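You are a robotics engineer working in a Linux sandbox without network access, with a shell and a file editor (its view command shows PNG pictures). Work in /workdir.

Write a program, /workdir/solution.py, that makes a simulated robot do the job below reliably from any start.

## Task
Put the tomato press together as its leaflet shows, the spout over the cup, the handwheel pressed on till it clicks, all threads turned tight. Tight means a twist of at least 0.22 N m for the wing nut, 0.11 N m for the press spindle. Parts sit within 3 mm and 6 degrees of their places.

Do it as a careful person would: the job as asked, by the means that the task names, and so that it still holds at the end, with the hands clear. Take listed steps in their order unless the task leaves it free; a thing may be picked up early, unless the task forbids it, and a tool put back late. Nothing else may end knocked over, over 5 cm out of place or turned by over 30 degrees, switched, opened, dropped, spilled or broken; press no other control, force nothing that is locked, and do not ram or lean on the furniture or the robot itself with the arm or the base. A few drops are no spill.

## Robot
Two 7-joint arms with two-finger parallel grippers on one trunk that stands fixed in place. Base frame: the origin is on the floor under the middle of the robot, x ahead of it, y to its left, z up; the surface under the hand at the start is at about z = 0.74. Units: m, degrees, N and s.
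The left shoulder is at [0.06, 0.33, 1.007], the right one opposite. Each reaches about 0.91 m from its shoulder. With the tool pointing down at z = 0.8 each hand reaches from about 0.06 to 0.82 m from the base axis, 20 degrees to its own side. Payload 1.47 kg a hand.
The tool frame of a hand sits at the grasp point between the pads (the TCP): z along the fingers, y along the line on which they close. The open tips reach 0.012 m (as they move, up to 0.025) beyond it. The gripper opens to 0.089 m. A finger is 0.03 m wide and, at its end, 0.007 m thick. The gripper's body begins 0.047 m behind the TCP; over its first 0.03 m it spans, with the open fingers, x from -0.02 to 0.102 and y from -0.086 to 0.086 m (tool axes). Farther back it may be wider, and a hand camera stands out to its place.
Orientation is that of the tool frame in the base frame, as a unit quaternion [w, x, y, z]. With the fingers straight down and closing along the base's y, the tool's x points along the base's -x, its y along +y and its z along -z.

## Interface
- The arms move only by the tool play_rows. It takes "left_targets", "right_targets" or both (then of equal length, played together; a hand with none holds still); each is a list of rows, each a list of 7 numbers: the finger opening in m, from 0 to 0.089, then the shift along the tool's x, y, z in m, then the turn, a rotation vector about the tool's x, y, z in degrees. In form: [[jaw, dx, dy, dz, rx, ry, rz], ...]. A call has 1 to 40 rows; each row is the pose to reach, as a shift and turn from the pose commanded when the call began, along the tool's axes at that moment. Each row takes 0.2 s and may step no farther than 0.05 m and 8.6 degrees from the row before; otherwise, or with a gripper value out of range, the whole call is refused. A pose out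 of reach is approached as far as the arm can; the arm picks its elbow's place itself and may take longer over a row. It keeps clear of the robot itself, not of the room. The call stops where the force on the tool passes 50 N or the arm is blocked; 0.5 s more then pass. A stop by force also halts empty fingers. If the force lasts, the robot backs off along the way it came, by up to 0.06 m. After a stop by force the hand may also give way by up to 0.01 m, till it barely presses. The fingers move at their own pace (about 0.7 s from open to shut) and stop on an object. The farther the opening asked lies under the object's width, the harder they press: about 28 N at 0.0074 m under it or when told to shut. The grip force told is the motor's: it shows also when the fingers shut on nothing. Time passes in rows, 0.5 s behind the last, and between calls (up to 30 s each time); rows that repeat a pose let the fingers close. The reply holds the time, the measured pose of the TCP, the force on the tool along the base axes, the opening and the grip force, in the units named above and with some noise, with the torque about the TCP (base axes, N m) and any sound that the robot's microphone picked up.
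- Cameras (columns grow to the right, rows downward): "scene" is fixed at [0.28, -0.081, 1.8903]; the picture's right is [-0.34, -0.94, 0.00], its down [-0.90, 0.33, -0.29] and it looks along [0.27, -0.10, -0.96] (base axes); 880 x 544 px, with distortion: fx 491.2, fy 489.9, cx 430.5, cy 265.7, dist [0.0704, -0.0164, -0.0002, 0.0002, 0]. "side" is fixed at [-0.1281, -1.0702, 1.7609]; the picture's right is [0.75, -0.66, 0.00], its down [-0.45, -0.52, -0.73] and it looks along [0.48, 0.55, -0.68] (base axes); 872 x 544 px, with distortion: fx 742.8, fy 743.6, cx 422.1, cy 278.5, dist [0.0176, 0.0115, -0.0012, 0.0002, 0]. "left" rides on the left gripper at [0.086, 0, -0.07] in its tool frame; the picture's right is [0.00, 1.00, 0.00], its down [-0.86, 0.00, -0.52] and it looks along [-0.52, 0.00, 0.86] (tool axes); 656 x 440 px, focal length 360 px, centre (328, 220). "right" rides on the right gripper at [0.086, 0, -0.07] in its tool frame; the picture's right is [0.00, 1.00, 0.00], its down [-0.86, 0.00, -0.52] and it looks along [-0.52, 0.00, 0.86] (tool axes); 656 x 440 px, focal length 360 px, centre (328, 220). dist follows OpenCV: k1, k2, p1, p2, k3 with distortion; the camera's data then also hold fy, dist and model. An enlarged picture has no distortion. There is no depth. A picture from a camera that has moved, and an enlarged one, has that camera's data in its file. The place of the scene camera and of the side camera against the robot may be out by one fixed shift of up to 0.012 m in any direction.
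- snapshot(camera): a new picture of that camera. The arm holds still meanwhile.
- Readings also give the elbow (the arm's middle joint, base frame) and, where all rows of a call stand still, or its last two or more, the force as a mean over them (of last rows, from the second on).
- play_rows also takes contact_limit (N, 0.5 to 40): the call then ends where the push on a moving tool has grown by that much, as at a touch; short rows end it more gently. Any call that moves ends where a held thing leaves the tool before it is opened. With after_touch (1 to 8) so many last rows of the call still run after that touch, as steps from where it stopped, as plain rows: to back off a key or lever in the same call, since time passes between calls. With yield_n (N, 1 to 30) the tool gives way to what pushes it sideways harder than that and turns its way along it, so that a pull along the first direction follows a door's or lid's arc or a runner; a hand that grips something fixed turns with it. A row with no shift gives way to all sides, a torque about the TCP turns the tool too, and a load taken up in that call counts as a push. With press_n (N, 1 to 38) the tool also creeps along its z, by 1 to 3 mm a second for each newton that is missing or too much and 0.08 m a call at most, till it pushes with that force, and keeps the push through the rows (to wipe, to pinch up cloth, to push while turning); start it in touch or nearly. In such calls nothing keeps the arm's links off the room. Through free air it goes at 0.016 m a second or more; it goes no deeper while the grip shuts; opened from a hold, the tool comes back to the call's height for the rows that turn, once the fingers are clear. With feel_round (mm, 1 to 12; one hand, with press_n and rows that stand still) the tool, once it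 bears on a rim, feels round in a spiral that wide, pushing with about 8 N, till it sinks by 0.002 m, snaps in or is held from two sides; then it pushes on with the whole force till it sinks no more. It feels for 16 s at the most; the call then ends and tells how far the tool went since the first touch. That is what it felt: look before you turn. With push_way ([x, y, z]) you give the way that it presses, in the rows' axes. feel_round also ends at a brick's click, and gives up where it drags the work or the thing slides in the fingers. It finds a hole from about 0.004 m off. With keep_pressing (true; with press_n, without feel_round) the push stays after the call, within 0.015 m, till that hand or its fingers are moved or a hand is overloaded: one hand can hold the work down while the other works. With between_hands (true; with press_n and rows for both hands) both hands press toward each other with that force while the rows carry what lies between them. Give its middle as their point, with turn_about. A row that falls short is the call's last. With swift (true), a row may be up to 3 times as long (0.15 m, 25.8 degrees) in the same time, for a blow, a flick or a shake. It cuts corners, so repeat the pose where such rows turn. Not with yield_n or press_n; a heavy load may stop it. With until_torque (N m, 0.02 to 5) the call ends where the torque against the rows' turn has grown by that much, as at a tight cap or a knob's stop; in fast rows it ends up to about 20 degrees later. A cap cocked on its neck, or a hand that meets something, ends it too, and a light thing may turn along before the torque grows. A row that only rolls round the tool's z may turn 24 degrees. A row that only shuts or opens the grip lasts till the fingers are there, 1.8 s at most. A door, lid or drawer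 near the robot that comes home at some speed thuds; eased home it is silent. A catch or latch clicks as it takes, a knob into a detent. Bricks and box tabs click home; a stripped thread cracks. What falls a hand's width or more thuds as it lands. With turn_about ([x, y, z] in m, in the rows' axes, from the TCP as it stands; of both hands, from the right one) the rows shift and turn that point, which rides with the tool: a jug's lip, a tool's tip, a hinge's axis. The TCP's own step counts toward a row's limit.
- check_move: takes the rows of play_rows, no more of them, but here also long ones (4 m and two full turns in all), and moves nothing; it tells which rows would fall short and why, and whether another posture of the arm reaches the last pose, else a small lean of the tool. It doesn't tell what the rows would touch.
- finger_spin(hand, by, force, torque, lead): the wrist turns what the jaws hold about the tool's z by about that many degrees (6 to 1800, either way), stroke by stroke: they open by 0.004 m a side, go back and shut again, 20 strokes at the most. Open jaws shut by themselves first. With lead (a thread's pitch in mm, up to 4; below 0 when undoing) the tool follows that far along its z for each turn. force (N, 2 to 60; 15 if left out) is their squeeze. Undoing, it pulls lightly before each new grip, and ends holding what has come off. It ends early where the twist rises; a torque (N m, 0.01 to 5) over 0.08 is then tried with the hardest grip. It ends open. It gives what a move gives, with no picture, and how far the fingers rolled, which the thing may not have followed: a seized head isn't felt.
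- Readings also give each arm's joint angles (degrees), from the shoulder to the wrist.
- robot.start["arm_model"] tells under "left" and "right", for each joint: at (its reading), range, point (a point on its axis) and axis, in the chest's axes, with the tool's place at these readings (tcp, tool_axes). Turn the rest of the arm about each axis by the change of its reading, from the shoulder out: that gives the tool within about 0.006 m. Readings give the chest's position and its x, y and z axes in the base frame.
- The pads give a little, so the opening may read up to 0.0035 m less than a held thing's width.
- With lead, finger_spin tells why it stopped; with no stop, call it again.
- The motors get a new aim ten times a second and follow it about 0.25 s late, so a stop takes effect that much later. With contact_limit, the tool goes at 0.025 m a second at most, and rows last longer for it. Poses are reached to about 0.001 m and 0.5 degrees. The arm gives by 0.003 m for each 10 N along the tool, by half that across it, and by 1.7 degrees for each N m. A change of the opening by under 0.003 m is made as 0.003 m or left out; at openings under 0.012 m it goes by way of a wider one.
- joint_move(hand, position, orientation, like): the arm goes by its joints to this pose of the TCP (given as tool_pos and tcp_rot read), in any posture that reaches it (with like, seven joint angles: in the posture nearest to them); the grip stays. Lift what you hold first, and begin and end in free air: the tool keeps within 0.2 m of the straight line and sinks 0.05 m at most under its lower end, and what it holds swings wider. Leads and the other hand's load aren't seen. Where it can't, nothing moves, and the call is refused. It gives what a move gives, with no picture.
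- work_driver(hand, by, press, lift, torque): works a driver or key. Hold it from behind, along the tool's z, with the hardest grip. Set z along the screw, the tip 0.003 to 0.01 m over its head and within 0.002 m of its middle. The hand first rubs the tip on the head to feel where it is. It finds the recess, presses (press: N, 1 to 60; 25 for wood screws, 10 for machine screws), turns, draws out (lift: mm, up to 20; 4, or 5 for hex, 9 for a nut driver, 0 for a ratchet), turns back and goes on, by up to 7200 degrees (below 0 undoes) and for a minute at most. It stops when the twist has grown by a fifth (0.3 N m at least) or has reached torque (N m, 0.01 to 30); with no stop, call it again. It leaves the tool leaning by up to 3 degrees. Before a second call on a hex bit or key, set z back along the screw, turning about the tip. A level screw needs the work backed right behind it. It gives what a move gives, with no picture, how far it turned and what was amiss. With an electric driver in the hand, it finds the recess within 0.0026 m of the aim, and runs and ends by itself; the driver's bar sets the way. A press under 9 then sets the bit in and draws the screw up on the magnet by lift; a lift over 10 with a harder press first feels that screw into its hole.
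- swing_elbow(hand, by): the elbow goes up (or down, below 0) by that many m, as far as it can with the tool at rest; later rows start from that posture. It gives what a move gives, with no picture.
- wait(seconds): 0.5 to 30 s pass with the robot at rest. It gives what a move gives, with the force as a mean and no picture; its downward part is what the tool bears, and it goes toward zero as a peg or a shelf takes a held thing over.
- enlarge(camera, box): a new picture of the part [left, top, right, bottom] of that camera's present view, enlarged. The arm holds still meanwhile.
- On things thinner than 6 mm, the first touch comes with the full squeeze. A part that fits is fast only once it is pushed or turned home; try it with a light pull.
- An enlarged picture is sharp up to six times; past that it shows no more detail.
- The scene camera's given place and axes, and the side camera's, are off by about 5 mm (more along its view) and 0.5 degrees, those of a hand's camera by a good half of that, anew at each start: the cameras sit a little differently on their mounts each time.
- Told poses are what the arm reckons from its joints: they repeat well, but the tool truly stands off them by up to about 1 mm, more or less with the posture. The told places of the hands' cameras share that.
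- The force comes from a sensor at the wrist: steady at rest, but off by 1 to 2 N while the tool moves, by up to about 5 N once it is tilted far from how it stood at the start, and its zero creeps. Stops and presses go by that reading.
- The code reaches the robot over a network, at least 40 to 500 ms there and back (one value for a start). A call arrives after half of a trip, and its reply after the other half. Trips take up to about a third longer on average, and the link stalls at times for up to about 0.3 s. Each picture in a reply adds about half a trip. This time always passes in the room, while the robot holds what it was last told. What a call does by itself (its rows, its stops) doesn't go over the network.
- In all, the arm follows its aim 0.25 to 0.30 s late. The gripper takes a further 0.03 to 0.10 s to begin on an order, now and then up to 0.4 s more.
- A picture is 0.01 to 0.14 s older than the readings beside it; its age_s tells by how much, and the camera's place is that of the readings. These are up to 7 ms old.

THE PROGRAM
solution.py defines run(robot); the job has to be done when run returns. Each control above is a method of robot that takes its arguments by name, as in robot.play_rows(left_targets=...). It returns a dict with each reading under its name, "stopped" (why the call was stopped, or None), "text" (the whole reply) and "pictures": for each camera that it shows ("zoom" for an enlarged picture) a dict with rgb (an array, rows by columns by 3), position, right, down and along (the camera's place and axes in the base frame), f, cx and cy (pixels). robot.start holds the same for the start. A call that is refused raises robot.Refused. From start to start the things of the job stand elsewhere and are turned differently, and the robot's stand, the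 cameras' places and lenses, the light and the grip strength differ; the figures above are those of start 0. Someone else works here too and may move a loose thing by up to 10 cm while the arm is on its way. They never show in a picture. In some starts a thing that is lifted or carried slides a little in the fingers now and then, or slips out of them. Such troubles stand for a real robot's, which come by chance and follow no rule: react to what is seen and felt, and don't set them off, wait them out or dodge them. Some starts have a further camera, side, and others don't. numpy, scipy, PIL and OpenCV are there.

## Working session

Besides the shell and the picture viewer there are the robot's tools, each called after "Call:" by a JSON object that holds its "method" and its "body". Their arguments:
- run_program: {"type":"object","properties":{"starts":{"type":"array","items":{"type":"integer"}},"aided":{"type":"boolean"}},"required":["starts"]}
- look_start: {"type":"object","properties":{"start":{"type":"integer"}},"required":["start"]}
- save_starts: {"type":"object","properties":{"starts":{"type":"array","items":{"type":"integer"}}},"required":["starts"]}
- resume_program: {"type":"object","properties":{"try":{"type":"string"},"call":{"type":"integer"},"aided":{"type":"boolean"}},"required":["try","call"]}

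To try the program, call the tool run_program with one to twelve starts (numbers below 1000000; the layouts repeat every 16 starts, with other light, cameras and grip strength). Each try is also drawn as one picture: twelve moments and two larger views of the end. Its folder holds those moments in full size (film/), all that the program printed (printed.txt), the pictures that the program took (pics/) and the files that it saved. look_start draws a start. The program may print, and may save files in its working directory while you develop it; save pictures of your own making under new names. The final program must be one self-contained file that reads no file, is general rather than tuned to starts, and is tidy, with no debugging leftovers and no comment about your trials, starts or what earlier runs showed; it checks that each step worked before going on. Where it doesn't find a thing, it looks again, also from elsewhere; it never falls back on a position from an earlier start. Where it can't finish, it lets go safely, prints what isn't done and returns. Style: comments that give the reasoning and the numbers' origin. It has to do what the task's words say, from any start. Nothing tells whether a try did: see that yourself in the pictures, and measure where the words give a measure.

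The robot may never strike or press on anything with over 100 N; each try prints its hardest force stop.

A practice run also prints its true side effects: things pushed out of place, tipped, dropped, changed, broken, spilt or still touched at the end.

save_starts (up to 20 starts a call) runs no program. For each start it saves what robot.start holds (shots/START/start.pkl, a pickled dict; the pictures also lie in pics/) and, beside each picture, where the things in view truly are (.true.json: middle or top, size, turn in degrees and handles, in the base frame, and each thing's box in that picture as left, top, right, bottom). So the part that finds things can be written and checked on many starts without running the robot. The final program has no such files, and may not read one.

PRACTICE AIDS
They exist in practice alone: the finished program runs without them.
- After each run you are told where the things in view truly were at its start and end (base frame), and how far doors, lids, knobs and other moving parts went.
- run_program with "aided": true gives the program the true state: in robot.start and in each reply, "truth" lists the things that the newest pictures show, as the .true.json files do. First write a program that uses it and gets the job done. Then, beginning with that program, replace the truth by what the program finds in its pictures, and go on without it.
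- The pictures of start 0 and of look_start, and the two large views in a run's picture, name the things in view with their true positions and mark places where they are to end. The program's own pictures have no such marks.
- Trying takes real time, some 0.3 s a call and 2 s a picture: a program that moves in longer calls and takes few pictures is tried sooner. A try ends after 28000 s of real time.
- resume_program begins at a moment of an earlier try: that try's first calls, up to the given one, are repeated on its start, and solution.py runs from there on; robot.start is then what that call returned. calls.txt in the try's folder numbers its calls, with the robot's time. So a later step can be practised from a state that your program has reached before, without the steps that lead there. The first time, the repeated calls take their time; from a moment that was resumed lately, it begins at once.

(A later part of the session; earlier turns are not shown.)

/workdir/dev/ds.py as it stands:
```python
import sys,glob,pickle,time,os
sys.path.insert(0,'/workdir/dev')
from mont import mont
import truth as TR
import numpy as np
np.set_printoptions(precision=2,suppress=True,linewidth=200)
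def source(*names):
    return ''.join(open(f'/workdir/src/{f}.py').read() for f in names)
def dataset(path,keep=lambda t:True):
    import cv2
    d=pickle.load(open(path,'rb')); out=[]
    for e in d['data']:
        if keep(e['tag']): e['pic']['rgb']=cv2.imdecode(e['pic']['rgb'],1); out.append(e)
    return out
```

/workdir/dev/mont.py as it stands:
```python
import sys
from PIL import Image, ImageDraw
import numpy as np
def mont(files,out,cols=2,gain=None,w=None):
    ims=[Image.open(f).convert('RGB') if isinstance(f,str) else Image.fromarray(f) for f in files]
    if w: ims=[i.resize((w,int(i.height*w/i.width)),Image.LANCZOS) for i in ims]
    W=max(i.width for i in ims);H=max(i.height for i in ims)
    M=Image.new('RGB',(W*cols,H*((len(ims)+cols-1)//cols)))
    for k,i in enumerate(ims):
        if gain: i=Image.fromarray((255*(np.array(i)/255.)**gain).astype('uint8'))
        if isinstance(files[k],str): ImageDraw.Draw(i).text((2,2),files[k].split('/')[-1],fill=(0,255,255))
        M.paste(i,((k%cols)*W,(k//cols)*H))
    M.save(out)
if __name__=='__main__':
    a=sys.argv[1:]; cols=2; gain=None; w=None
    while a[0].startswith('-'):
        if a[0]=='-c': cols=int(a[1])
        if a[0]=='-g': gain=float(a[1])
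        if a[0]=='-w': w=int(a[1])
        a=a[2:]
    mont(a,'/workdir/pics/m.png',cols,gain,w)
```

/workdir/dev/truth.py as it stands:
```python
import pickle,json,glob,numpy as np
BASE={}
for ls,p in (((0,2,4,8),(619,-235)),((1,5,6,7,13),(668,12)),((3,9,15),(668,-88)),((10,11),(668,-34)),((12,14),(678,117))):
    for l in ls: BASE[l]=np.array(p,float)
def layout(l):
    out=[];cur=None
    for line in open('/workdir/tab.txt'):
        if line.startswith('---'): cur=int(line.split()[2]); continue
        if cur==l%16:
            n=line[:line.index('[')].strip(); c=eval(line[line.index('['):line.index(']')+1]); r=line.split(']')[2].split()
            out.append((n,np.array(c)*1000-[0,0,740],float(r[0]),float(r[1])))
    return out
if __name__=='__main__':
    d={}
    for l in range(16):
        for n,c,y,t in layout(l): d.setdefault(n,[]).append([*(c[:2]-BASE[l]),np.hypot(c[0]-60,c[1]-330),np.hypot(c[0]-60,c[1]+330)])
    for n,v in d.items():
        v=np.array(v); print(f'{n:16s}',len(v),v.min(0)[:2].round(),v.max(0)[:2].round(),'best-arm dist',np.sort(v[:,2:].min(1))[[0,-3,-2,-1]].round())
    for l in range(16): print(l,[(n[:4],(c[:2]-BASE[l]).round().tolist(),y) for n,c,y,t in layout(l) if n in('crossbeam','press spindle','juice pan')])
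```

```bash
cd /workdir; cat src/d_parts.py
```

```text
# ---------------------------------------------------------------------------------------------
# The parts, as measured in calibrated pictures of the hand cameras. Each has its origin in the
# middle of its underside, as it stands in the finished press.
# ---------------------------------------------------------------------------------------------
ROD_Y, ROD_TOP, PEDESTAL_TOP, BEAM_TOP, RING_X, WHEEL_TOP = 94.0, 213.7, 80.0, 204.0, -106.0, 28.2


def rim(radius, z, x=0.0, y=0.0, up=1, out=1, keep=None):
    """Edge samples of a circle between a face that looks `up` and a wall that looks `out`, or is hidden.

    A sample is a point, its tangent, the normals of its two faces and the radius of a round side."""
    angles = np.linspace(0, 2 * np.pi, int(np.clip(3 * radius, 24, 90)), endpoint=False)
    radial = np.stack([np.cos(angles), np.sin(angles), 0 * angles], 1)
    face = 0 * radial + up * UP
    edges = np.hstack([radial * radius + (x, y, z), np.cross(UP, radial), face, radial if out else face, 0 * radial[:, :1]])
    return edges if keep is None else edges[keep(edges[:, 0], edges[:, 1])]


def line(start, end, step=2.5, faces=(0,) * 6):
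    """Edge samples of a straight edge; without the normals of its faces it shows from all sides."""
    start, end = np.array(start, float), np.array(end, float)
    return np.array([[*point, *unit(end - start), *faces, 0]
                     for point in np.linspace(start, end, max(3, int(norm(end - start) / step)))])


def barrel(low, high, radii, step=2.5):
    """Edge samples of both outlines of a cylinder about the z axis, or with two radii of a slender cone."""
    edges = line(low * UP, high * UP, step)
    edges[:, 12] = np.linspace(*np.broadcast_to(radii, 2), len(edges))
    return np.vstack([edges, edges * ([1] * 12 + [-1])])


def wings(*corners):
    """Edge samples of a wing nut's two wings, 3.6 mm thick, from the corners (x, z) of one of them."""
    sides = [line((a[0], 1.8, a[1]), (b[0], 1.8, b[1]), 1.5, (0, 1, 0, b[1] - a[1], 0, a[0] - b[0]))
             for a, b in zip(corners, corners[1:])]
    return both_sides(*sides, *(moved(side, upright(yaw=180)) for side in sides))


def both_sides(*edges):
    """The edges and their mirror images across y = 0."""
    edges = np.vstack(edges)
    return np.vstack([edges, edges * ([1, -1, 1] * 4 + [1])])


def moved(edges, frame):
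    vectors = [edges[:, k:k + 3] @ frame[:3, :3].T for k in (3, 6, 9)]
    return np.hstack([apply(frame, edges[:, :3]), *vectors, edges[:, 12:]])


def disc(radius, low, high, x=0.0, y=0.0, bore=-1e3):
    """A solid is its pose, its half sizes, the radius that widens its footprint and that of its bore."""
    return upright(x, y, (low + high) / 2), (0, 0, (high - low) / 2), radius, bore


def block(xs, ys, zs, frame=np.eye(4)):
    corners = np.array([xs, ys, zs], float)
    return frame @ pose(corners.mean(1)), abs(corners[:, 1] - corners[:, 0]) / 2, 0.0, -1e3


@dataclass
class Grip:
    tool: np.ndarray     # the tool's pose in the part's frame
    width: float         # what the jaws read when they hold
    gap: float           # their opening on the way in
    cost: float
    final: bool          # good enough to mount the part with, not just to move it over the table
    skims: bool          # the finger tips have to touch the top that it lies on

    def balls(self):
        return placed_balls(self.tool, gripper_balls(self.gap, tip_length(self.width)))


def pinches(places, width, gap, depths, tilts=range(0, 51, 10), final_tilt=50, cost=0.0, across=(0, 6, 11)):
    """Grips that close along y at each of `places`.

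    Tilting about the closing axis leaves the pads flat on the part and adds reach. The place is met
    by a point `depth` behind the tips; for low parts it lies `across` toward the corner that dips."""
    return [Grip(place @ tool_turn(0, tilt) @ pose((np.sign(tilt) * aside, 0, depth - tip_length(width))), width, gap,
                 cost + abs(tilt) / 50 + abs(aside) / 20 + rank / 2, abs(tilt) <= final_tilt, not depth)
            for place, tilt, (rank, depth), aside in itertools.product(places, tilts, enumerate(depths), across)
            if tilt or not aside]


def waist(z, width, turn=(0, 0, 0)):
    """A line along y through the part, at this height and turned like this, that the jaws can close along."""
    return pose(z * UP, turn), width


def outline_of(solids):
    """Points on the solids, as balls, close enough together for the margins kept while carrying."""
    points = []
    for frame, (x, y, z), radius, _ in solids:
        if radius:
            ring = [radius * direction(a) for a in np.linspace(0, 360, int(radius / 2) + 6, endpoint=False)]
        else:
            ring = [(a, b, 0) for a in np.linspace(-x, x, int(x / 7) + 2) for b in np.linspace(-y, y, int(y / 7) + 2)]
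        points += [apply(frame, ring + height * UP) for height in np.linspace(-z, z, int(z / 12) + 2)]
    return np.pad(np.vstack(points), ((0, 0), (0, 1)))


@dataclass(eq=False)
class Kind:
    name: str
    edges: np.ndarray
    face: np.ndarray                 # samples on faces that look up, to check the colour
    paint: str
    solids: list
    grips: list = field(default_factory=list)
    waists: tuple = ()               # for more grips, when it has fallen over or lies in a tight spot
    repeat: int = 0                  # it looks the same after this turn about its axis; 0 for a round part
    score: float = 0.5               # least correlation to count as found; look-alikes stay below
    share: float = 0.4               # the same for a close fit; small, plain shapes reach 0.45 on other things
    count: int = 1
    shelf: float = 0.0               # the height at which it is laid out
    rests: tuple = (0,)              # leans at which it may be set down, to stay or to tip back; the usual one first
    falls: tuple = ()                # other leans that it may fall into, propped on an edge
    sides: tuple = ()                # more edges, which tell little while the part stands upright

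    def __post_init__(self):
        self.all_edges, self.outline = np.vstack([self.edges, *self.sides]), outline_of(self.solids)
        self.middle = (self.all_edges[:, 2].min() + self.all_edges[:, 2].max()) / 2 * UP
        self.radius = norm(self.all_edges[:, :3] - self.middle).max()
        self.usual = self.lying(self.rests[0], self.shelf)

    def edges_at(self, frame):
        return self.all_edges if lean_of(frame) > 20 else self.edges

    def foot(self, frame):
        """The middle of its lowest points."""
        points = apply(frame, self.outline[:, :3])
        return points[points[:, 2] < points[:, 2].min() + 0.3].mean(0)

    def lying(self, lean, height=0.0, spin=90):
        """Its pose when it leans by this much on a top of that height, with its middle over the origin."""
        if not lean:
            return upright(z=height)
        frame = pose(turn=(0, lean, 0)) @ upright(yaw=spin if self.repeat else 0) @ pose(-self.middle)
        return raised(frame, height - self.foot(frame)[2])

    def lies(self, heights):
        """All the ways it may lie on tops of these heights. A nut on its side may have a wing on the table."""
        return [self.lying(lean, height, spin) for lean in (*self.rests, *self.falls) for height in heights
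                for spin in ((90, 68, 112) if self.repeat and lean == 90 else (90,))]


BASE = Kind('base', np.vstack([
    rim(47.95, PEDESTAL_TOP), rim(30.45, 16, RING_X), rim(26.3, 16, RING_X),
    both_sides(rim(4.25, ROD_TOP, y=ROD_Y), rim(9.85, PEDESTAL_TOP, y=ROD_Y), *(
        line((*a, 9), (*b, 9), step=6) for a, b in (((55.5, 0), (55.5, 98)), ((36, 118), (-38, 118)),
                                                    ((-54, 111), (-135, 40)), ((-140.5, 26), (-140.5, 0)))))]),
    rim(30, PEDESTAL_TOP), 'red',
    [block((-50, 56), (-118, 118), (0, 10)), block((-95, 0), (-100, 100), (0, 10)), disc(45, 0, 16, -98),
     disc(48, 0, PEDESTAL_TOP), *(disc(r, 0, top, y=y) for r, top in ((10, 80), (5.2, ROD_TOP)) for y in (ROD_Y, -ROD_Y))],
    repeat=360, score=0.25)
# What still shows of it with parts on it: the outline of its plate and the ends of the rods.
FOOT = Kind('base', BASE.edges[(BASE.edges[:, 2] < 10) | (BASE.edges[:, 2] > 200)], BASE.face, 'red', BASE.solids, repeat=360)
# The leaflet is an A3 sheet on a stand that leans back by 30 degrees; its origin is on its lower edge.
LEAFLET = Kind('leaflet', both_sides(line((0, 0, 4.5), (0, 208, 4.5), step=8), line((2, 210, 8), (60, 210, 108), step=4)),
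               line((10, -180, 22), (10, 180, 22), step=10), 'grey',
               [block((0, 140), (-214, 214), (-100, 325), pose(4.5 * UP, (0, 30, 0))), block((0, 230), (-214, 214), (0, 5))],
               repeat=360, score=0.6)
RACK = Kind('rack', np.vstack([
    both_sides(line((-97, 49.7, 21.5), (97, 49.7, 21.5), step=6), line((99.3, 0, 21.5), (99.3, 48, 21.5), step=6),
               line((-99.3, 0, 21.5), (-99.3, 48, 21.5), step=6), rim(12.5, 33.3, -54.5, 27)),
    rim(8.4, 21.5, 70, -25), rim(5.5, 21.5, 12, -25), rim(9, 125.5, 15.5, 28), rim(9, 125.5, 72.5, 28)]),
    rim(9, 33.3, -54.5, 27), 'grey',
    [block((-100, 100), (-50, 50), (0, 21.5)), *(block((-74, -35), (y - 4, y + 4), (0, 30.8)) for y in (27, -27)),
     *(disc(4.5, 27, 48, x, 28) for x in (15.5, 72.5))],
    repeat=360, score=0.35)

# A part that has fallen over is taken with the hand tilted one way and stood up with it tilted the other way.
RIGHTING = (-40, -50, -60)
ENDWISE = (90, 0, 0)
CUP = Kind('cup', np.vstack([rim(28, 60), rim(26.25, 60, out=0)]), rim(27.1, 60), 'grey',
           [disc(28, 40, 60, bore=26), disc(27, 20, 40, bore=25), disc(25.5, 0, 20)],
           pinches([upright(z=48)], 56, 72, (14, 8))
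           + pinches([upright(z=38)], 54, 70, (16,), RIGHTING, 60, across=(0,)),
           (waist(30, 53), waist(30, 60, ENDWISE)), rests=(0, 87, 180), falls=(10, 75, 100),
           sides=(rim(24.9, 0, up=-1), barrel(3, 57, (25.05, 27.85), 2)))
SIEVE = Kind('sieve', np.vstack([rim(29, 21), rim(22, 21)]), rim(25.5, 21), 'grey', [disc(29, 16, 21), disc(24, 0, 16)],
             pinches([upright(z=18.5)], 58, 72, (9, 6)), falls=(12, 25))
PAN = Kind('pan', np.vstack([*(rim(r, 22, keep=lambda x, y: x > -70) for r in (74.75, 71.75)), both_sides(
    rim(6, 3, y=ROD_Y), line((-100, 13.5, 22), (-76, 13.5, 22)), line((-100, 10.5, 22), (-76, 10.5, 22)),
    line((14, 82, 3), (14, 107, 3)), line((-14, 82, 3), (-14, 107, 3)), line((-13, 108, 3), (13, 108, 3)))]),
    rim(40, 3), 'grey',
    [disc(74.75, 0, 22, bore=71.75), disc(72, 0, 3), block((-100, -73), (-13.5, 13.5), (0, 22)),
     block((-14, 14), (-108, 108), (0, 3)), *(disc(4.7, 0, 8, *(60 * direction(a))[:2]) for a in range(45, 360, 90))],
    pinches([upright(-91, 0, 12, yaw) for yaw in (0, 180)], 27, 38, (9.5, 7), (0, 10), across=(0,))
    + pinches([upright(yaw=a) @ upright(0, y, 13) for a in range(0, 360, 15) for y in (72.5, -72.5)], 4.5, 13, (8,),
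              (0, 10), -1, 1.0, (0,)),
    repeat=360, score=0.42, share=0.35)
TRAY = Kind('tray', np.vstack([rim(56, 18), rim(53.75, 18)]), rim(47, 4), 'grey',
            [disc(56, 0, 18, bore=53.5), disc(56, 0, 4)],
            pinches([upright(0, y, 13.5) for y in (53.7, -53.7)], 4.6, 13, (7, 5), (0, 10, 20), across=(0, 6)),
            share=0.3, falls=(6, 12))
BASKET = Kind('basket', np.vstack([rim(51.5, 72), rim(49, 72)]), rim(50.25, 72), 'grey', [disc(51.5, 0, 72, bore=49)],
              pinches([upright(0, y, 59) for y in (49.1, -49.1)], 4.8, 14, (16,), (0, 10, 20, 30), across=(0,)),
              falls=(6, 12))
PLATE = Kind('plate', np.vstack([rim(11, 83), rim(6.5, 83, out=0), rim(47, 4.5)[::2]]), rim(35, 6), 'red',
             [disc(47, 0, 6), disc(11, 0, 83)], pinches([upright(z=76)], 22, 36, (14, 7)), (waist(58, 22),),
             rests=(0, 17, 32, 115), falls=(9, 105), sides=(rim(47, 0.5, up=-1, out=0)[::2], barrel(35, 80, 11, 4)))
PAD = Kind('pad', np.vstack([rim(12, 17.5, out=0), rim(13, 7, up=-1), barrel(8, 16, 13, 1.5)]), rim(5, 15), 'yellow',
           [disc(13, 7, 17.5), disc(4, 0, 7)], pinches([upright(z=12)], 26, 38, (7, 5), range(-60, 61, 10), 60)
           + pinches([upright(z=12)], 26, 38, (7, 5), (-60, -50, 50, 60), 60, across=(-5, -10)),
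           (waist(11, 26), waist(8.75, 17.5, ENDWISE)), score=0.4, share=0.5, rests=(0, 38, 90, 180),
           falls=(20, 65, 110, 160), sides=(rim(13, 16.5), rim(4, 0, up=-1, out=0), rim(5, 1, up=-1, out=0)))
TUBE = Kind('tube', np.vstack([rim(9, 104), rim(6.5, 104, out=0)]), rim(7.7, 104), 'grey', [disc(9, 0, 104)],
            pinches([upright(z=94)], 18, 30, (14,), across=(0,))
            + pinches([upright(z=z) for z in (80, 55)], 18, 28, (8, 5), RIGHTING, 60, across=(-9.5,)),
            (waist(52, 18), waist(85, 18)), score=0.62, share=0.5, count=2, shelf=21.5, rests=(0, 90),
            falls=(13, 26, 68, 75, 82), sides=(rim(9, 0, up=-1), rim(6.5, 0, up=-1, out=0), barrel(3, 101, 9, 4)))
BEAM = Kind('crossbeam', both_sides(
    line((16, 0, 16), (16, 110, 16), step=4), line((-16, 0, 16), (-16, 110, 16), step=4),
    line((-14, 112, 16), (14, 112, 16)), rim(5.45, 16, y=ROD_Y), rim(8.25, 16, keep=lambda x, y: y > 0)),
    line((0, 20, 16), (0, 80, 16)), 'red', [block((-16, 16), (-112, 112), (0, 16))],
    pinches([upright(z=9, yaw=90)], 32, 44, (7, 5), range(0, 41, 10)),
    repeat=180, score=0.48)
# Grips near the beam's ends cannot lift its 0.39 kg but will do to slide it. They may also lean across it for reach.
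BEAM_DRAGS = [grip for y, roll in itertools.product((95, -95, 75, -75), range(-15, 16, 5))
              for grip in pinches([upright(0, y, 9 + abs(roll) / 2.6, 90) @ pose(turn=(roll, 0, 0))], 32, 42, (6, 4.5),
                                  range(0, 51, 10), cost=(roll / 8) ** 2 + (95 - abs(y)) / 40)]
# Off its bar in the rack, a washer can only be pinched with the very tips. That holds poorly, so it comes last.
WASHER = Kind('washer', np.vstack([rim(12.5, 2.5), rim(5.5, 2.5)]), rim(9, 2.5), 'grey', [disc(12.5, 0, 2.5)],
              pinches([upright(z=1.25)], 25, 36, (6.5, 4.5), (0, 10, 20, 30))
              + pinches([upright(x, 0, 1.5) for x in (0, 7, -7)], 25, 31, (0,), (0,), cost=7.0)
              + pinches([upright(z=2.1)], 25, 31, (0,), (12, 24), cost=9.0, across=(12,)),
              share=0.58, count=2, shelf=30.8, falls=(25,))
NUT = Kind('wing nut', np.vstack([*(rim(r, 11.7, keep=lambda x, y: abs(y) > 2.4) for r in (10, 6.25)), both_sides(
    *(line((12 * s, 1.8, 21), (19 * s, 1.8, 21), 1.2, (0, 0, 1) * 2) for s in (1, -1)))]), rim(8.1, 11.7), 'grey',
    [disc(10, 0, 11.7), block((-15, 15), (-2, 2), (6, 10)), block((-21, 21), (-2, 2), (10, 22))],
    pinches([upright(z=8)], 20, 32, (6, 4), (0, 10, 20, 30)),
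    (*(waist(8, 20, (0, 0, yaw)) for yaw in (0, 20, -20, 32, -32)), waist(14, 41.5, (0, 0, 90)), waist(11, 21.5, ENDWISE)),
    repeat=180, score=0.45, share=0.5, count=2, rests=(0, 20, 35, 90), falls=(128,),
    sides=(rim(9.9, 0, up=-1), barrel(0.5, 11, 9.9, 1.5), wings((10, 3.7), (20.8, 10.2), (20.8, 18)),
           wings((15.5, 21.5), (7.5, 17.7), (7.5, 12))))
SPINDLE = Kind('spindle', np.vstack([
    rim(15, 56), rim(15, 44, up=-1), rim(4.5, 69), rim(6.5, 0, up=-1), barrel(45, 55, 15, 1.5), barrel(58, 67, 5.5, 1.5),
    barrel(2, 42, 7.5)]), line((0, 0, 5), (0, 0, 60)), 'grey', [disc(7.2, 0, 44), disc(15, 44, 56), disc(5.5, 56, 69)],
    pinches([upright(z=50)], 30, 44, (9, 6), range(-50, 51, 10)),
    (waist(50, 30), waist(22, 15), waist(34.5, 69, ENDWISE)), score=0.31, rests=(80,), falls=(50, 65, 100, 120))
WHEEL = Kind('handwheel', np.vstack([*(rim(39.5, 5.5) + np.eye(13)[12] * side for side in (5.5, -5.5)),
                                     rim(13.5, 25), rim(10.5, WHEEL_TOP, out=0)]), rim(39.5, 11), 'grey',
             [disc(45, 0, 11, bore=34), disc(40, 0, 8), disc(13.5, 0, WHEEL_TOP)], pinches([upright(z=19)], 27, 39, (8, 6)),
             falls=(9, 17))
# The more telling shapes come first, so that what they cover is not taken for one of the later ones.
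LOOSE_KINDS = (PAN, TRAY, BASKET, WHEEL, PLATE, BEAM, CUP, SIEVE, TUBE, WASHER, PAD, SPINDLE, NUT)


@dataclass(eq=False)
class Part:
    kind: Kind
    pose: np.ndarray
    mounted: bool = False

    @property
    def middle(self):
        return apply(self.pose, self.kind.middle)
```

```bash
cd /workdir; for s in 124 126 116 113; do echo == $s; grep -E 'VAR|nip|OK|FAIL|STOP|held slide|skim|carried' runs/038_start$s/log.txt | sed -E 's/^\[[0-9]+\] +//; s/opening //; s/ width.*//; s/ F \[.*//' | cut -c1-70 | tr '\n' '|' | sed 's/VAR/\nVAR/g'; echo; done
```

```text
== 124
held slide 0.3|held slide 0.7|
VAR right 0 3|skim at [-0.2 -0.2 -1.9]|nip 1 24.8 G 2.5|STOP stopped in row 2 (right hand): the held thing left the tool; the |FAIL the part slipped out of the right hand|
VAR right 0 3|skim at [-0.1 -0.1 -2. ]|nip 1 24.5 G 0.6|nip 1.2 24.5 G 2.4|nip 1.4 24.5 G 3.2|held slide -0.0|carried 24.5 3.0|held slide -0.0|OK|
VAR right 12 1|skim at [-0.3  0.7 -1.8]|nip 1 24.5 G 0.2|nip 1.2 24.0 G 1.6|nip 1.4 24.0 G 1.1|nip 1.7 24.0 G 2.4|nip 2 24.0 G 2.4|held slide 1.8|carried 24.0 2.4|held slide 1.8|OK|
VAR right 24 1|skim at [ 0.6 -0.1 -1.3]|nip 1 23.5 G 0.2|nip 1.2 24.0 G 0.8|nip 1.4 24.0 G 0.0|nip 1.7 23.5 G 1.4|nip 2 23.5 G 2.9|held slide 0.4|carried 23.5 2.8|held slide 0.4|OK|
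VAR left 0 3|skim at [ 0.2 -0.2 -1.9]|nip 1 24.8 G 2.7|held slide 0.1|carried 24.8 2.3|held slide 0.1|OK|
VAR left 0 3|skim at [ 0.2 -0.2 -2.1]|nip 1 24.8 G 1.8|nip 1.2 24.8 G 2.7|held slide 0.0|carried 24.8 2.8|held slide 0.0|OK|
VAR left 12 1|skim at [-0.2  0.4 -1.9]|nip 1 24.8 G 2.4|nip 1.2 24.5 G 1.9|nip 1.4 24.0 G 1.7|nip 1.7 23.5 G 1.7|nip 2 23.5 G 1.8|FAIL the washer is no longer in the fingers|
VAR left 24 1|skim at [-0.3  0.  -1.5]|nip 1 24.0 G 0.2|nip 1.2 24.0 G 0.1|nip 1.4 24.0 G 0.1|nip 1.7 23.5 G 1.5|nip 2 23.5 G 2.7|held slide 0.4|carried 23.5 2.9|held slide 0.5|OK|
== 126
held slide -0.2|held slide -0.3|
VAR right 0 3|skim at [ 0.2  0.1 -1.6]|nip 1 24.5 G 0.0|nip 1.2 24.1 G 2.6|held slide 0.2|carried 24.1 2.5|held slide 0.2|OK|
VAR right 0 3|skim at [-0.   0.1 -1.9]|nip 1 24.1 G 0.0|nip 1.2 23.4 G 0.0|nip 1.4 23.4 G 0.1|nip 1.7 23.4 G 2.6|held slide -0.0|carried 23.4 1.8|held slide -0.0|OK|
VAR right 12 1|skim at [-0.3 -0.4 -2. ]|nip 1 24.5 G 1.3|nip 1.2 24.5 G 1.1|nip 1.4 23.4 G 1.0|nip 1.7 24.1 G 1.0|nip 2 24.1 G 1.7|held slide 3.2|FAIL the washer has slid too far in the fingers to be carried|held slide 3.4|
VAR right 24 1|skim at [ 0.4  0.1 -1.3]|nip 1 24.1 G 0.5|nip 1.2 24.1 G 0.1|nip 1.4 24.1 G 0.0|nip 1.7 24.1 G 2.3|nip 2 24.1 G 3.2|held slide 0.9|carried 24.1 2.4|held slide 0.9|OK|
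VAR left 0 3|skim at [-0.3 -0.6 -1.8]|nip 1 24.8 G 2.7|held slide -0.2|carried 24.8 2.2|held slide -0.2|OK|
VAR left 0 3|skim at [ 0.1  0.1 -2. ]|nip 1 24.8 G 2.4|STOP stopped in row 2 (left hand): the force on the tool passed its li|nip 1.2 16.4 G 2.2|nip 1.4 24.1 G 0.2|nip 1.7 22.7 G 0.3|nip 2 22.7 G 0.1|FAIL the jaws closed to 23 mm on the washer|
VAR left 12 1|skim at [ 0.   0.  -1.8]|nip 1 24.1 G 0.6|nip 1.2 24.1 G 0.7|nip 1.4 23.4 G 0.5|nip 1.7 24.1 G 1.4|nip 2 24.1 G 2.7|held slide 2.9|carried 24.1 2.5|held slide 3.1|OK|
VAR left 24 1|skim at [-0.6  0.1 -1.2]|nip 1 23.4 G 0.3|nip 1.2 23.4 G 0.2|nip 1.4 23.4 G 0.0|nip 1.7 23.4 G 2.1|nip 2 23.4 G 3.0|held slide 0.5|carried 23.4 2.6|held slide 0.5|OK|
== 116
held slide -1.1|held slide -0.7|
VAR right 0 3|skim at [-0.3 -0.2 -1.7]|nip 1 24.9 G 2.2|nip 1.2 24.9 G 2.6|held slide -0.0|carried 24.9 2.9|held slide -0.0|OK|
VAR right 0 3|skim at [-0.1 -0.3 -1.8]|nip 1 24.4 G 2.2|nip 1.2 24.4 G 2.0|nip 1.4 24.4 G 2.9|held slide -0.1|carried 24.4 2.9|held slide -0.1|OK|
VAR right 12 1|skim at [ 0.4  0.2 -1.7]|nip 1 24.9 G 0.6|nip 1.2 24.0 G 1.1|nip 1.4 24.0 G 0.0|nip 1.7 24.0 G 2.5|nip 2 24.0 G 3.1|held slide 5.3|FAIL the washer has slid too far in the fingers to be carried|held slide 5.5|
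VAR right 24 1|skim at [ 0.2 -0.4 -1.1]|nip 1 24.4 G 0.0|nip 1.2 24.0 G 0.9|nip 1.4 24.0 G 0.3|nip 1.7 24.0 G 2.1|nip 2 24.0 G 2.5|held slide 0.6|carried 24.0 2.4|held slide 0.7|OK|
VAR left 0 3|skim at [ 0.1 -0.3 -2. ]|nip 1 24.9 G 3.0|held slide -0.3|carried 24.9 2.5|held slide -0.3|OK|
VAR left 0 3|skim at [-0.6  0.1 -1.9]|nip 1 24.9 G 4.2|held slide -0.5|carried 24.9 4.5|held slide -0.5|OK|
VAR left 12 1|skim at [ 0.1  0.8 -2. ]|nip 1 24.4 G 0.1|nip 1.2 23.5 G 0.8|nip 1.4 23.5 G 0.0|nip 1.7 23.5 G 2.3|nip 2 23.5 G 2.3|held slide -0.3|carried 23.5 3.2|held slide -0.3|OK|
VAR left 24 1|skim at [ 0.  -0.4 -1.6]|nip 1 23.5 G 0.6|nip 1.2 23.5 G 0.4|nip 1.4 23.5 G 0.1|nip 1.7 23.5 G 2.7|held slide 0.2|carried 23.5 2.3|held slide 0.2|OK|
== 113
held slide -0.0|held slide 0.5|
VAR right 0 3|skim at [-0.1 -0.  -0.7]|nip 1 24.3 G 1.3|nip 1.2 24.3 G 2.3|nip 1.4 24.3 G 2.7|held slide 1.1|carried 24.3 2.4|held slide 1.1|OK|
VAR right 0 3|skim at [ 0.   0.2 -0.6]|nip 1 24.0 G 0.5|nip 1.2 24.0 G 0.1|nip 1.4 24.0 G 2.5|nip 1.7 24.0 G 2.8|held slide 1.0|carried 24.0 2.6|held slide 1.0|OK|
VAR right 12 1|skim at [ 0.2 -0.4 -0.6]|nip 1 24.0 G 1.3|nip 1.2 24.0 G 0.7|nip 1.4 24.0 G 0.5|nip 1.7 23.7 G 1.1|nip 2 24.0 G 2.8|held slide 5.2|FAIL the washer has slid too far in the fingers to be carried|held slide 5.5|
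VAR right 24 1|skim at [ 0.   0.4 -0.2]|nip 1 24.0 G 0.3|nip 1.2 24.0 G 0.4|nip 1.4 24.0 G 0.0|nip 1.7 24.0 G 2.5|nip 2 24.0 G 3.0|held slide 0.4|carried 24.0 1.9|held slide 0.3|OK|
VAR left 0 3|skim at [-0.  -0.1 -1.5]|STOP stopped in row 2 (left hand): the held thing left the tool; the c|FAIL the part slipped out of the left hand|
VAR left 0 3|skim at [-0.1  0.1 -1.6]|nip 1 24.9 G 1.1|STOP stopped in row 2 (left hand): the held thing left the tool; the c|FAIL the part slipped out of the left hand|
VAR left 12 1|skim at [ 0.7 -0.1 -1.6]|nip 1 24.9 G 2.0|nip 1.2 24.9 G 2.0|STOP stopped in row 2 (left hand): the held thing left the tool; the c|FAIL the part slipped out of the left hand|
VAR left 24 1|skim at [ 0.3  0.2 -0.7]|nip 1 24.0 G 0.4|nip 1.2 24.0 G 0.0|nip 1.4 24.0 G 0.1|nip 1.7 23.7 G 1.2|nip 2 22.8 G 1.1|FAIL the washer is no longer in the fingers|
```

```bash
cd /workdir; cat src/b_arm.py | sed -n 1,200p | grep -n -A32 'def gripper_balls'; cat dev/t6.py
```

```text
70:def gripper_balls(opening, reach):
71-    """The gripper as balls (x, y, z, radius) in the tool frame, with its finger tips at z = `reach`."""
72-    pad, balls = opening / 2, []
73-    for side in (1, -1):
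74-        # The finger is a plate of 30 x 40 x 7 mm with a rib on its back; thin links lead to the knuckle.
75-        for behind, x in itertools.product((1, 8, 16, 24, 32, 39), (-14, -7, 0, 7, 14)):
76-            back = 11 if abs(x) < 8 and behind > 1 else 6
77-            balls += [(x, side * (pad + y), reach - behind, 1) for y in (1, back)]
78-        balls += [(0, side * (pad + y), reach - behind, 8) for y, behind in ((8, 44), (10, 56), (18, 50))]
79-        balls += [(x, side * (pad + y), reach - behind, 9.5) for y, behind in ((26, 57), (34, 66), (35, 78), (20, 86))
80-                  for x in (-5, 5)]
81-    for z, x, y in itertools.product((-57, -75, -95, -115, -135), (-1, 1), range(-40, 41, 16)):
82-        balls.append((x * (13 - (z + 57) * 0.18), y, z, 10))
83-    balls += [(-41, 0, z, 18) for z in (-107, -91)]                        # the box opposite the camera
84-    balls += [(87, 0, -78, 21), (70, 0, -95, 9), (58, 0, -103, 9), (46, 0, -111, 9)]  # the camera and its stalk
85-    balls += [(0, 0, z, 44) for z in range(-160, -270, -25)]               # flange and wrist housing
86-    return np.array(balls, float)
87-
88-
89-def arm_balls(side, joints):
90-    """Forearm and wrist as balls. The forearm's last link bows out to the arm's own side to carry the wrist."""
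91-    lower, fork, wrist = forward(side, joints)
92-    bow = np.array([(0, 0, -160, 44), (0, 22, -120, 44), (0, 45, -80, 42), (0, 58, -40, 42), (0, 58, 0, 42), (0, 25, 0, 42)])
93-    return np.vstack([placed_balls(lower, np.array([(0, 0, 0, 70), *((FOREARM[0], 0, z, 50) for z in range(0, 161, 40))])),
94-                      placed_balls(fork, bow * (1, 1 if side == 'left' else -1, 1, 1)),
95-                      placed_balls(wrist, np.array([(x, 0, 0, 46) for x in (0, -38, WRIST_TO_TCP[0])]))])
96-
97-
import sys; sys.path.insert(0,'/workdir/dev')
from ds import *
exec(source('a_math','b_arm','c_vision','d_parts','e_plan','f_hand','g_find','h_job'))
log=lambda *a:0
K={'juice cup':CUP,'seed sieve':SIEVE,'juice pan':PAN,'drain tray':TRAY,'press basket':BASKET,'pressing plate':PLATE,'thrust pad':PAD,'spacer tube':TUBE,'crossbeam':BEAM,'washer':WASHER,'wing nut':NUT,'press spindle':SPINDLE,'handwheel':WHEEL}
class R: start=pickle.load(open('/workdir/shots/0/start.pkl','rb'))
def world(l):
    B=TR.BASE[l]-([8,0] if l in(12,14) else 0); hs=[Hand(R,'left'),Hand(R,'right')]
    for h in hs: h.to_world=upright(*-B)
    P=[Part(BASE,np.eye(4)),Part(LEAFLET,upright(*{0:(164,87,0,1),1:(164,115,0,3.7),2:(165,96),3:(169,76),4:(169,167),5:(179,155,0,1),6:(182,91),7:(173,129),8:(177,102,0,1),9:(171,102,0,-2),10:(165,108,0,-4.7),11:(171,100),12:(172,90),13:(172,100),14:(173,109),15:(176,72,0,-1)}.get(l,(175,115))))]
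    for n,c,y,t in TR.layout(l):
        k=K[n]; x,yy=c[:2]-B; F=upright(x,yy)@k.usual
        if k is PAN: F=upright(x,yy,0,y+90)@upright(12.5)
        if k is BEAM: F=upright(x,yy,0,y+90)
        if k is NUT: F=upright(x,yy,0,y)
        if k is SPINDLE: F=upright(x,yy,0,y-90)@k.usual
        if k is PAD and t: F=upright(x,yy,0,-113)@k.lying(38)
        P.append(Part(k,F))
        if k is WASHER: ry=y+90
    m=np.mean([p.pose[:3,3] for p in P if p.kind is WASHER],0); P.append(Part(RACK,upright(m[0],m[1],0,ry)@upright(54.5)))
    return hs,P
def d(m):
    t=m.start@m.grip.tool; return '%s%.1f/t%d'%(m.hand.side[0],m.cost,180-lean_of(t))
for l in map(int,sys.argv[2:] if __name__=="__main__" else []):
    hs,P=world(l); t=time.time(); o=f'{l}:'
    for s in STEPS:
        k=s.kind; g=upright(*s.place); e=s.entry-s.drop+10
        p=[p for p in P if p.kind is k and not p.mounted][0]; oth=[q for q in P if q is not p]; t1=time.time()
        if sys.argv[1]=='all' or k.name[:4] in sys.argv[1]:
            gs=[raised(g,s.drop)@upright(yaw=a) for a in (range(0,180,15) if k is NUT else [0])]
            o+=' '+k.name[:4]+':'
            for _ in range(3):
                m=plan_next(hs,p,gs,e,oth); o+=d(m) if m else 'NONE'
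                if not m or not m.aside: break
                o+=('[y%d %s]'%(m.grip.tool[1,3],m.drag) if m.drag else '')+'>'; p.pose=m.goal
        p.pose=g; p.mounted=True
        if time.time()-t1>4: o+='(%ds)'%(time.time()-t1)
    print(o,flush=True)
```

```bash
cd /workdir; cp -r src dev/src_038; cat dev/off.py | head -30; grep -n "def source" -A8 dev/ds.py; cd dev; (time python3 t6.py all 0 1 2 3 4 5 6 7 > /tmp/base_a.txt) 2>&1 | grep real & (cd /workdir/dev; python3 t6.py all 8 9 10 11 12 13 14 15 > /tmp/base_b.txt); wait; cat /tmp/base_a.txt /tmp/base_b.txt
```

```text
"""Offline access to a run's pictures as Views."""
import sys; sys.path.insert(0,'/workdir/dev')
from ds import *
import json, resource
exec(source('a_math','b_arm','c_vision','d_parts','e_plan','f_hand','g_find','h_job'))
RESUME=None; LAST=99
exec(open('/workdir/dev/harness.py').read())
shot=lambda *a:0
class R:
    start=pickle.load(open('/workdir/shots/0/start.pkl','rb')); Refused=RuntimeError
def load_state(run, n): return restore(R, f'/workdir/runs/{run}/state_{n}.pkl')
def pic(run, n):
    f=sorted(glob.glob(f'/workdir/runs/{run}/pics/{n:03d}_*.png'))[0]
    p=json.load(open(f[:-3]+'json')); p['rgb']=cv2.imread(f)[...,::-1].copy(); return p
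def view_of(run, n, hand, opening=89.):
    p=pic(run,n)
    ax=np.array([p['right'],p['down'],p['along']]).T
    hand.told=pose(from_metres(p['position']),Rotation.from_matrix(ax).as_matrix())@inv(CAMERA_MOUNT); hand.opening=opening
    return View(p,hand)
def mem(tag): print(tag,'peak MB',resource.getrusage(resource.RUSAGE_SELF).ru_maxrss//1024,'cpu %.0f'%time.process_time(),flush=True)
def pic_numbers(run):
    """call number -> picture file number"""
    calls=[int(l.split()[0]) for l in open(f'/workdir/runs/{run}/calls.txt') if l.split()[-1] in('enlarge','snapshot')]
    nums=sorted(int(os.path.basename(f).split('_')[0]) for f in glob.glob(f'/workdir/runs/{run}/pics/*.png'))
    nums=[n for n in nums if n]
    return dict(zip(calls[len(calls)-len(nums):],nums))
def survey_views(run, job):
    m=pic_numbers(run); c=sorted(m); quart=[x for x in c if x<95 and (x+1 in m or x-1 in m)]
    return [view_of(run,m[x],job.hands[i>=16]) for i,x in enumerate(quart[:32])]
def notes(run):
7:def source(*names):
8-    return ''.join(open(f'/workdir/src/{f}.py').read() for f in names)
9-def dataset(path,keep=lambda t:True):
10-    import cv2
11-    d=pickle.load(open(path,'rb')); out=[]
12-    for e in d['data']:
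13-        if keep(e['tag']): e['pic']['rgb']=cv2.imdecode(e['pic']['rgb'],1); out.append(e)
14-    return out
real	2m48.134s
0: cup:r0.0/t0(4s) siev:r0.5/t0(4s) pan:r0.2/t0 tray:r1.6/t0 bask:r0.0/t0 plat:r0.0/t0 pad:r0.4/t0 tube:r0.1/t0 tube:r0.1/t0 cros:r1.7/t9[y97 (120, 0)]>r0.6/t0(4s) wash:r1.7/t0 wash:r1.7/t0 wing:r2.4/t30 wing:r6.4/t45>r0.2/t0 spin:r6.3/t30 hand:r1.8/t0
1: cup:l0.0/t0 siev:l0.5/t0 pan:l0.2/t0 tray:l1.6/t0 bask:l0.0/t0 plat:r0.3/t9 pad:r0.7/t9 tube:r1.8/t30 tube:r0.4/t9 cros:l4.6/t20[y-90 (170, 0)]>l1.2/t9 wash:r4.1/t19 wash:r1.7/t0 wing:l0.2/t0 wing:r6.8/t45>r0.1/t0 spin:r6.5/t30 hand:r3.0/t20
2: cup:r0.0/t0 siev:r0.5/t0 pan:r0.2/t0 tray:r1.6/t0 bask:r0.0/t0 plat:r0.0/t0 pad:r0.4/t0 tube:r0.1/t0 tube:r0.1/t0 cros:r2.8/t30 wash:r1.7/t0 wash:r1.7/t0 wing:r0.0/t0 wing:r0.9/t0 spin:r3.6/t30 hand:r5.8/t39
3: cup:l0.0/t0 siev:r0.5/t0 pan:l0.4/t0 tray:l1.7/t0 bask:r0.0/t0 plat:r0.3/t9 pad:r0.5/t0 tube:r1.0/t20 tube:r0.2/t0 cros:r4.2/t22[y-90 (170, -30)]>r0.5/t0 wash:r2.8/t9 wash:r1.7/t0 wing:r1.0/t9 wing:r0.2/t0 spin:r3.7/t40 hand:r3.7/t30
4: cup:r0.0/t0 siev:r0.5/t0 pan:r0.2/t0 tray:l3.3/t20 bask:r0.0/t0 plat:r0.0/t0 pad:r0.4/t0 tube:r0.1/t0 tube:r0.1/t0 cros:r1.7/t0[y75 (170, 30)]>r0.4/t0 wash:r1.7/t0 wash:r1.7/t0 wing:r0.3/t0 wing:r0.5/t0 spin:r3.4/t40 hand:r5.6/t39
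5: cup:l0.0/t0 siev:l0.5/t0 pan:l0.2/t0 tray:l1.6/t0 bask:l0.0/t0 plat:r0.3/t9 pad:r0.7/t9 tube:r1.8/t30 tube:r0.4/t9 cros:l4.3/t14[y-98 (170, 45)]>l1.0/t9 wash:r4.1/t19 wash:r1.7/t0 wing:r1.6/t20 wing:r1.5/t20 spin:r4.9/t0>r3.7/t30 hand:r5.2/t39
6: cup:r0.0/t0 siev:l0.5/t0 pan:l0.5/t0 tray:l1.6/t0 bask:l0.0/t0 plat:r0.3/t9 pad:r0.7/t9 tube:r1.8/t30 tube:r0.4/t9 cros:l2.7/t4[y-95 (120, 30)]>l1.0/t9 wash:r4.4/t20 wash:r1.7/t0 wing:l0.0/t0 wing:r0.2/t0 spin:r4.8/t0>r3.7/t30 hand:r5.4/t39
7: cup:l0.0/t0 siev:l0.5/t0 pan:l0.2/t0 tray:l1.6/t0 bask:l0.0/t0 plat:r0.3/t9 pad:r0.7/t9 tube:r1.8/t30 tube:r0.4/t9 cros:l5.5/t22[y-90 (240, 45)]>l1.0/t9 wash:r4.3/t20 wash:r1.7/t0 wing:r1.7/t20 wing:r0.1/t0 spin:r3.4/t40 hand:r3.7/t30
8: cup:r0.0/t0(4s) siev:r0.5/t0(5s) pan:r0.2/t0 tray:r1.6/t0 bask:r0.0/t0 plat:r0.0/t0 pad:r0.4/t0 tube:r0.1/t0 tube:r0.1/t0 cros:r0.9/t0[y95 (120, -15)]>r0.3/t0(4s) wash:r1.7/t0 wash:r1.7/t0 wing:r0.1/t0 wing:r0.2/t0 spin:r5.8/t14>r3.7/t30 hand:r5.4/t39
9: cup:r0.0/t0 siev:l0.5/t0 pan:l0.4/t0 tray:r1.6/t0 bask:r0.0/t0 plat:r0.0/t0 pad:r0.4/t0 tube:r1.0/t20 tube:r0.2/t0 cros:r3.2/t9[y-87 (170, 0)]>r0.3/t0 wash:r2.8/t9 wash:r1.7/t0 wing:r1.3/t10 wing:r0.0/t0 spin:r3.3/t40 hand:r3.7/t30
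10: cup:r0.0/t0 siev:r0.5/t0 pan:l0.2/t0 tray:l1.6/t0 bask:r0.0/t0 plat:r2.1/t30 pad:r0.4/t0 tube:r1.0/t20 tube:r0.4/t9 cros:l5.2/t30[y-94 (170, 15)]>l1.7/t20 wash:r3.9/t9 wash:r1.7/t0 wing:r1.3/t9 wing:r0.0/t0 spin:r3.6/t30 hand:r5.5/t39
11: cup:r0.0/t0 siev:l0.5/t0 pan:l0.2/t0 tray:l1.6/t0 bask:r0.0/t0 plat:r1.1/t20 pad:r0.4/t0 tube:r1.0/t20 tube:r0.4/t9 cros:r4.5/t30[y-94 (170, -15)]>r1.1/t10 wash:r3.6/t9 wash:r1.7/t0 wing:r1.9/t9 wing:r0.2/t0 spin:r6.7/t30 hand:r5.5/t39
12: cup:l0.0/t0 siev:l0.5/t0 pan:l0.2/t0 tray:l1.6/t0 bask:l0.0/t0 plat:l0.9/t20 pad:r2.4/t7 tube:l1.1/t20 tube:r1.0/t20 cros:l5.1/t40[y-98 (240, 15)]>l0.3/t0 wash:l2.9/t9 wash:l2.8/t9 wing:r0.3/t0>l0.0/t0 wing:r0.9/t9 spin:r3.4/t40 hand:r3.8/t30
13: cup:l0.0/t0 siev:l0.5/t0 pan:l0.2/t0 tray:l1.6/t0 bask:l0.0/t0 plat:r4.0/t39 pad:r1.0/t9 tube:r1.8/t30 tube:r0.4/t9 cros:l5.8/t22[y-90 (240, 45)]>l1.0/t9 wash:r4.3/t20 wash:r1.7/t0 wing:r3.3/t19 wing:r0.1/t0 spin:l3.6/t40 hand:l2.2/t9
14: cup:r0.0/t0 siev:r0.5/t0 pan:l1.1/t0 tray:l1.6/t0 bask:l0.0/t0 plat:r1.7/t30 pad:l0.4/t0 tube:l1.0/t20 tube:r1.0/t20 cros:l1.4/t4[y-95 (170, 45)]>l0.2/t0 wash:l2.5/t0 wash:r2.8/t9 wing:r0.3/t0>l0.0/t0 wing:r0.8/t9 spin:r5.3/t0>l3.8/t30 hand:r3.8/t30
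15: cup:r0.0/t0 siev:r0.5/t0 pan:l0.4/t0 tray:l1.7/t0 bask:r0.0/t0 plat:r0.0/t0 pad:r0.4/t0 tube:r1.0/t20 tube:r0.2/t0 cros:r1.5/t4[y-95 (170, -30)]>r0.2/t0 wash:r2.8/t9 wash:r1.7/t0 wing:r0.8/t9 wing:r10.4/t61>r0.0/t0 spin:r3.5/t40 hand:r5.1/t39
```

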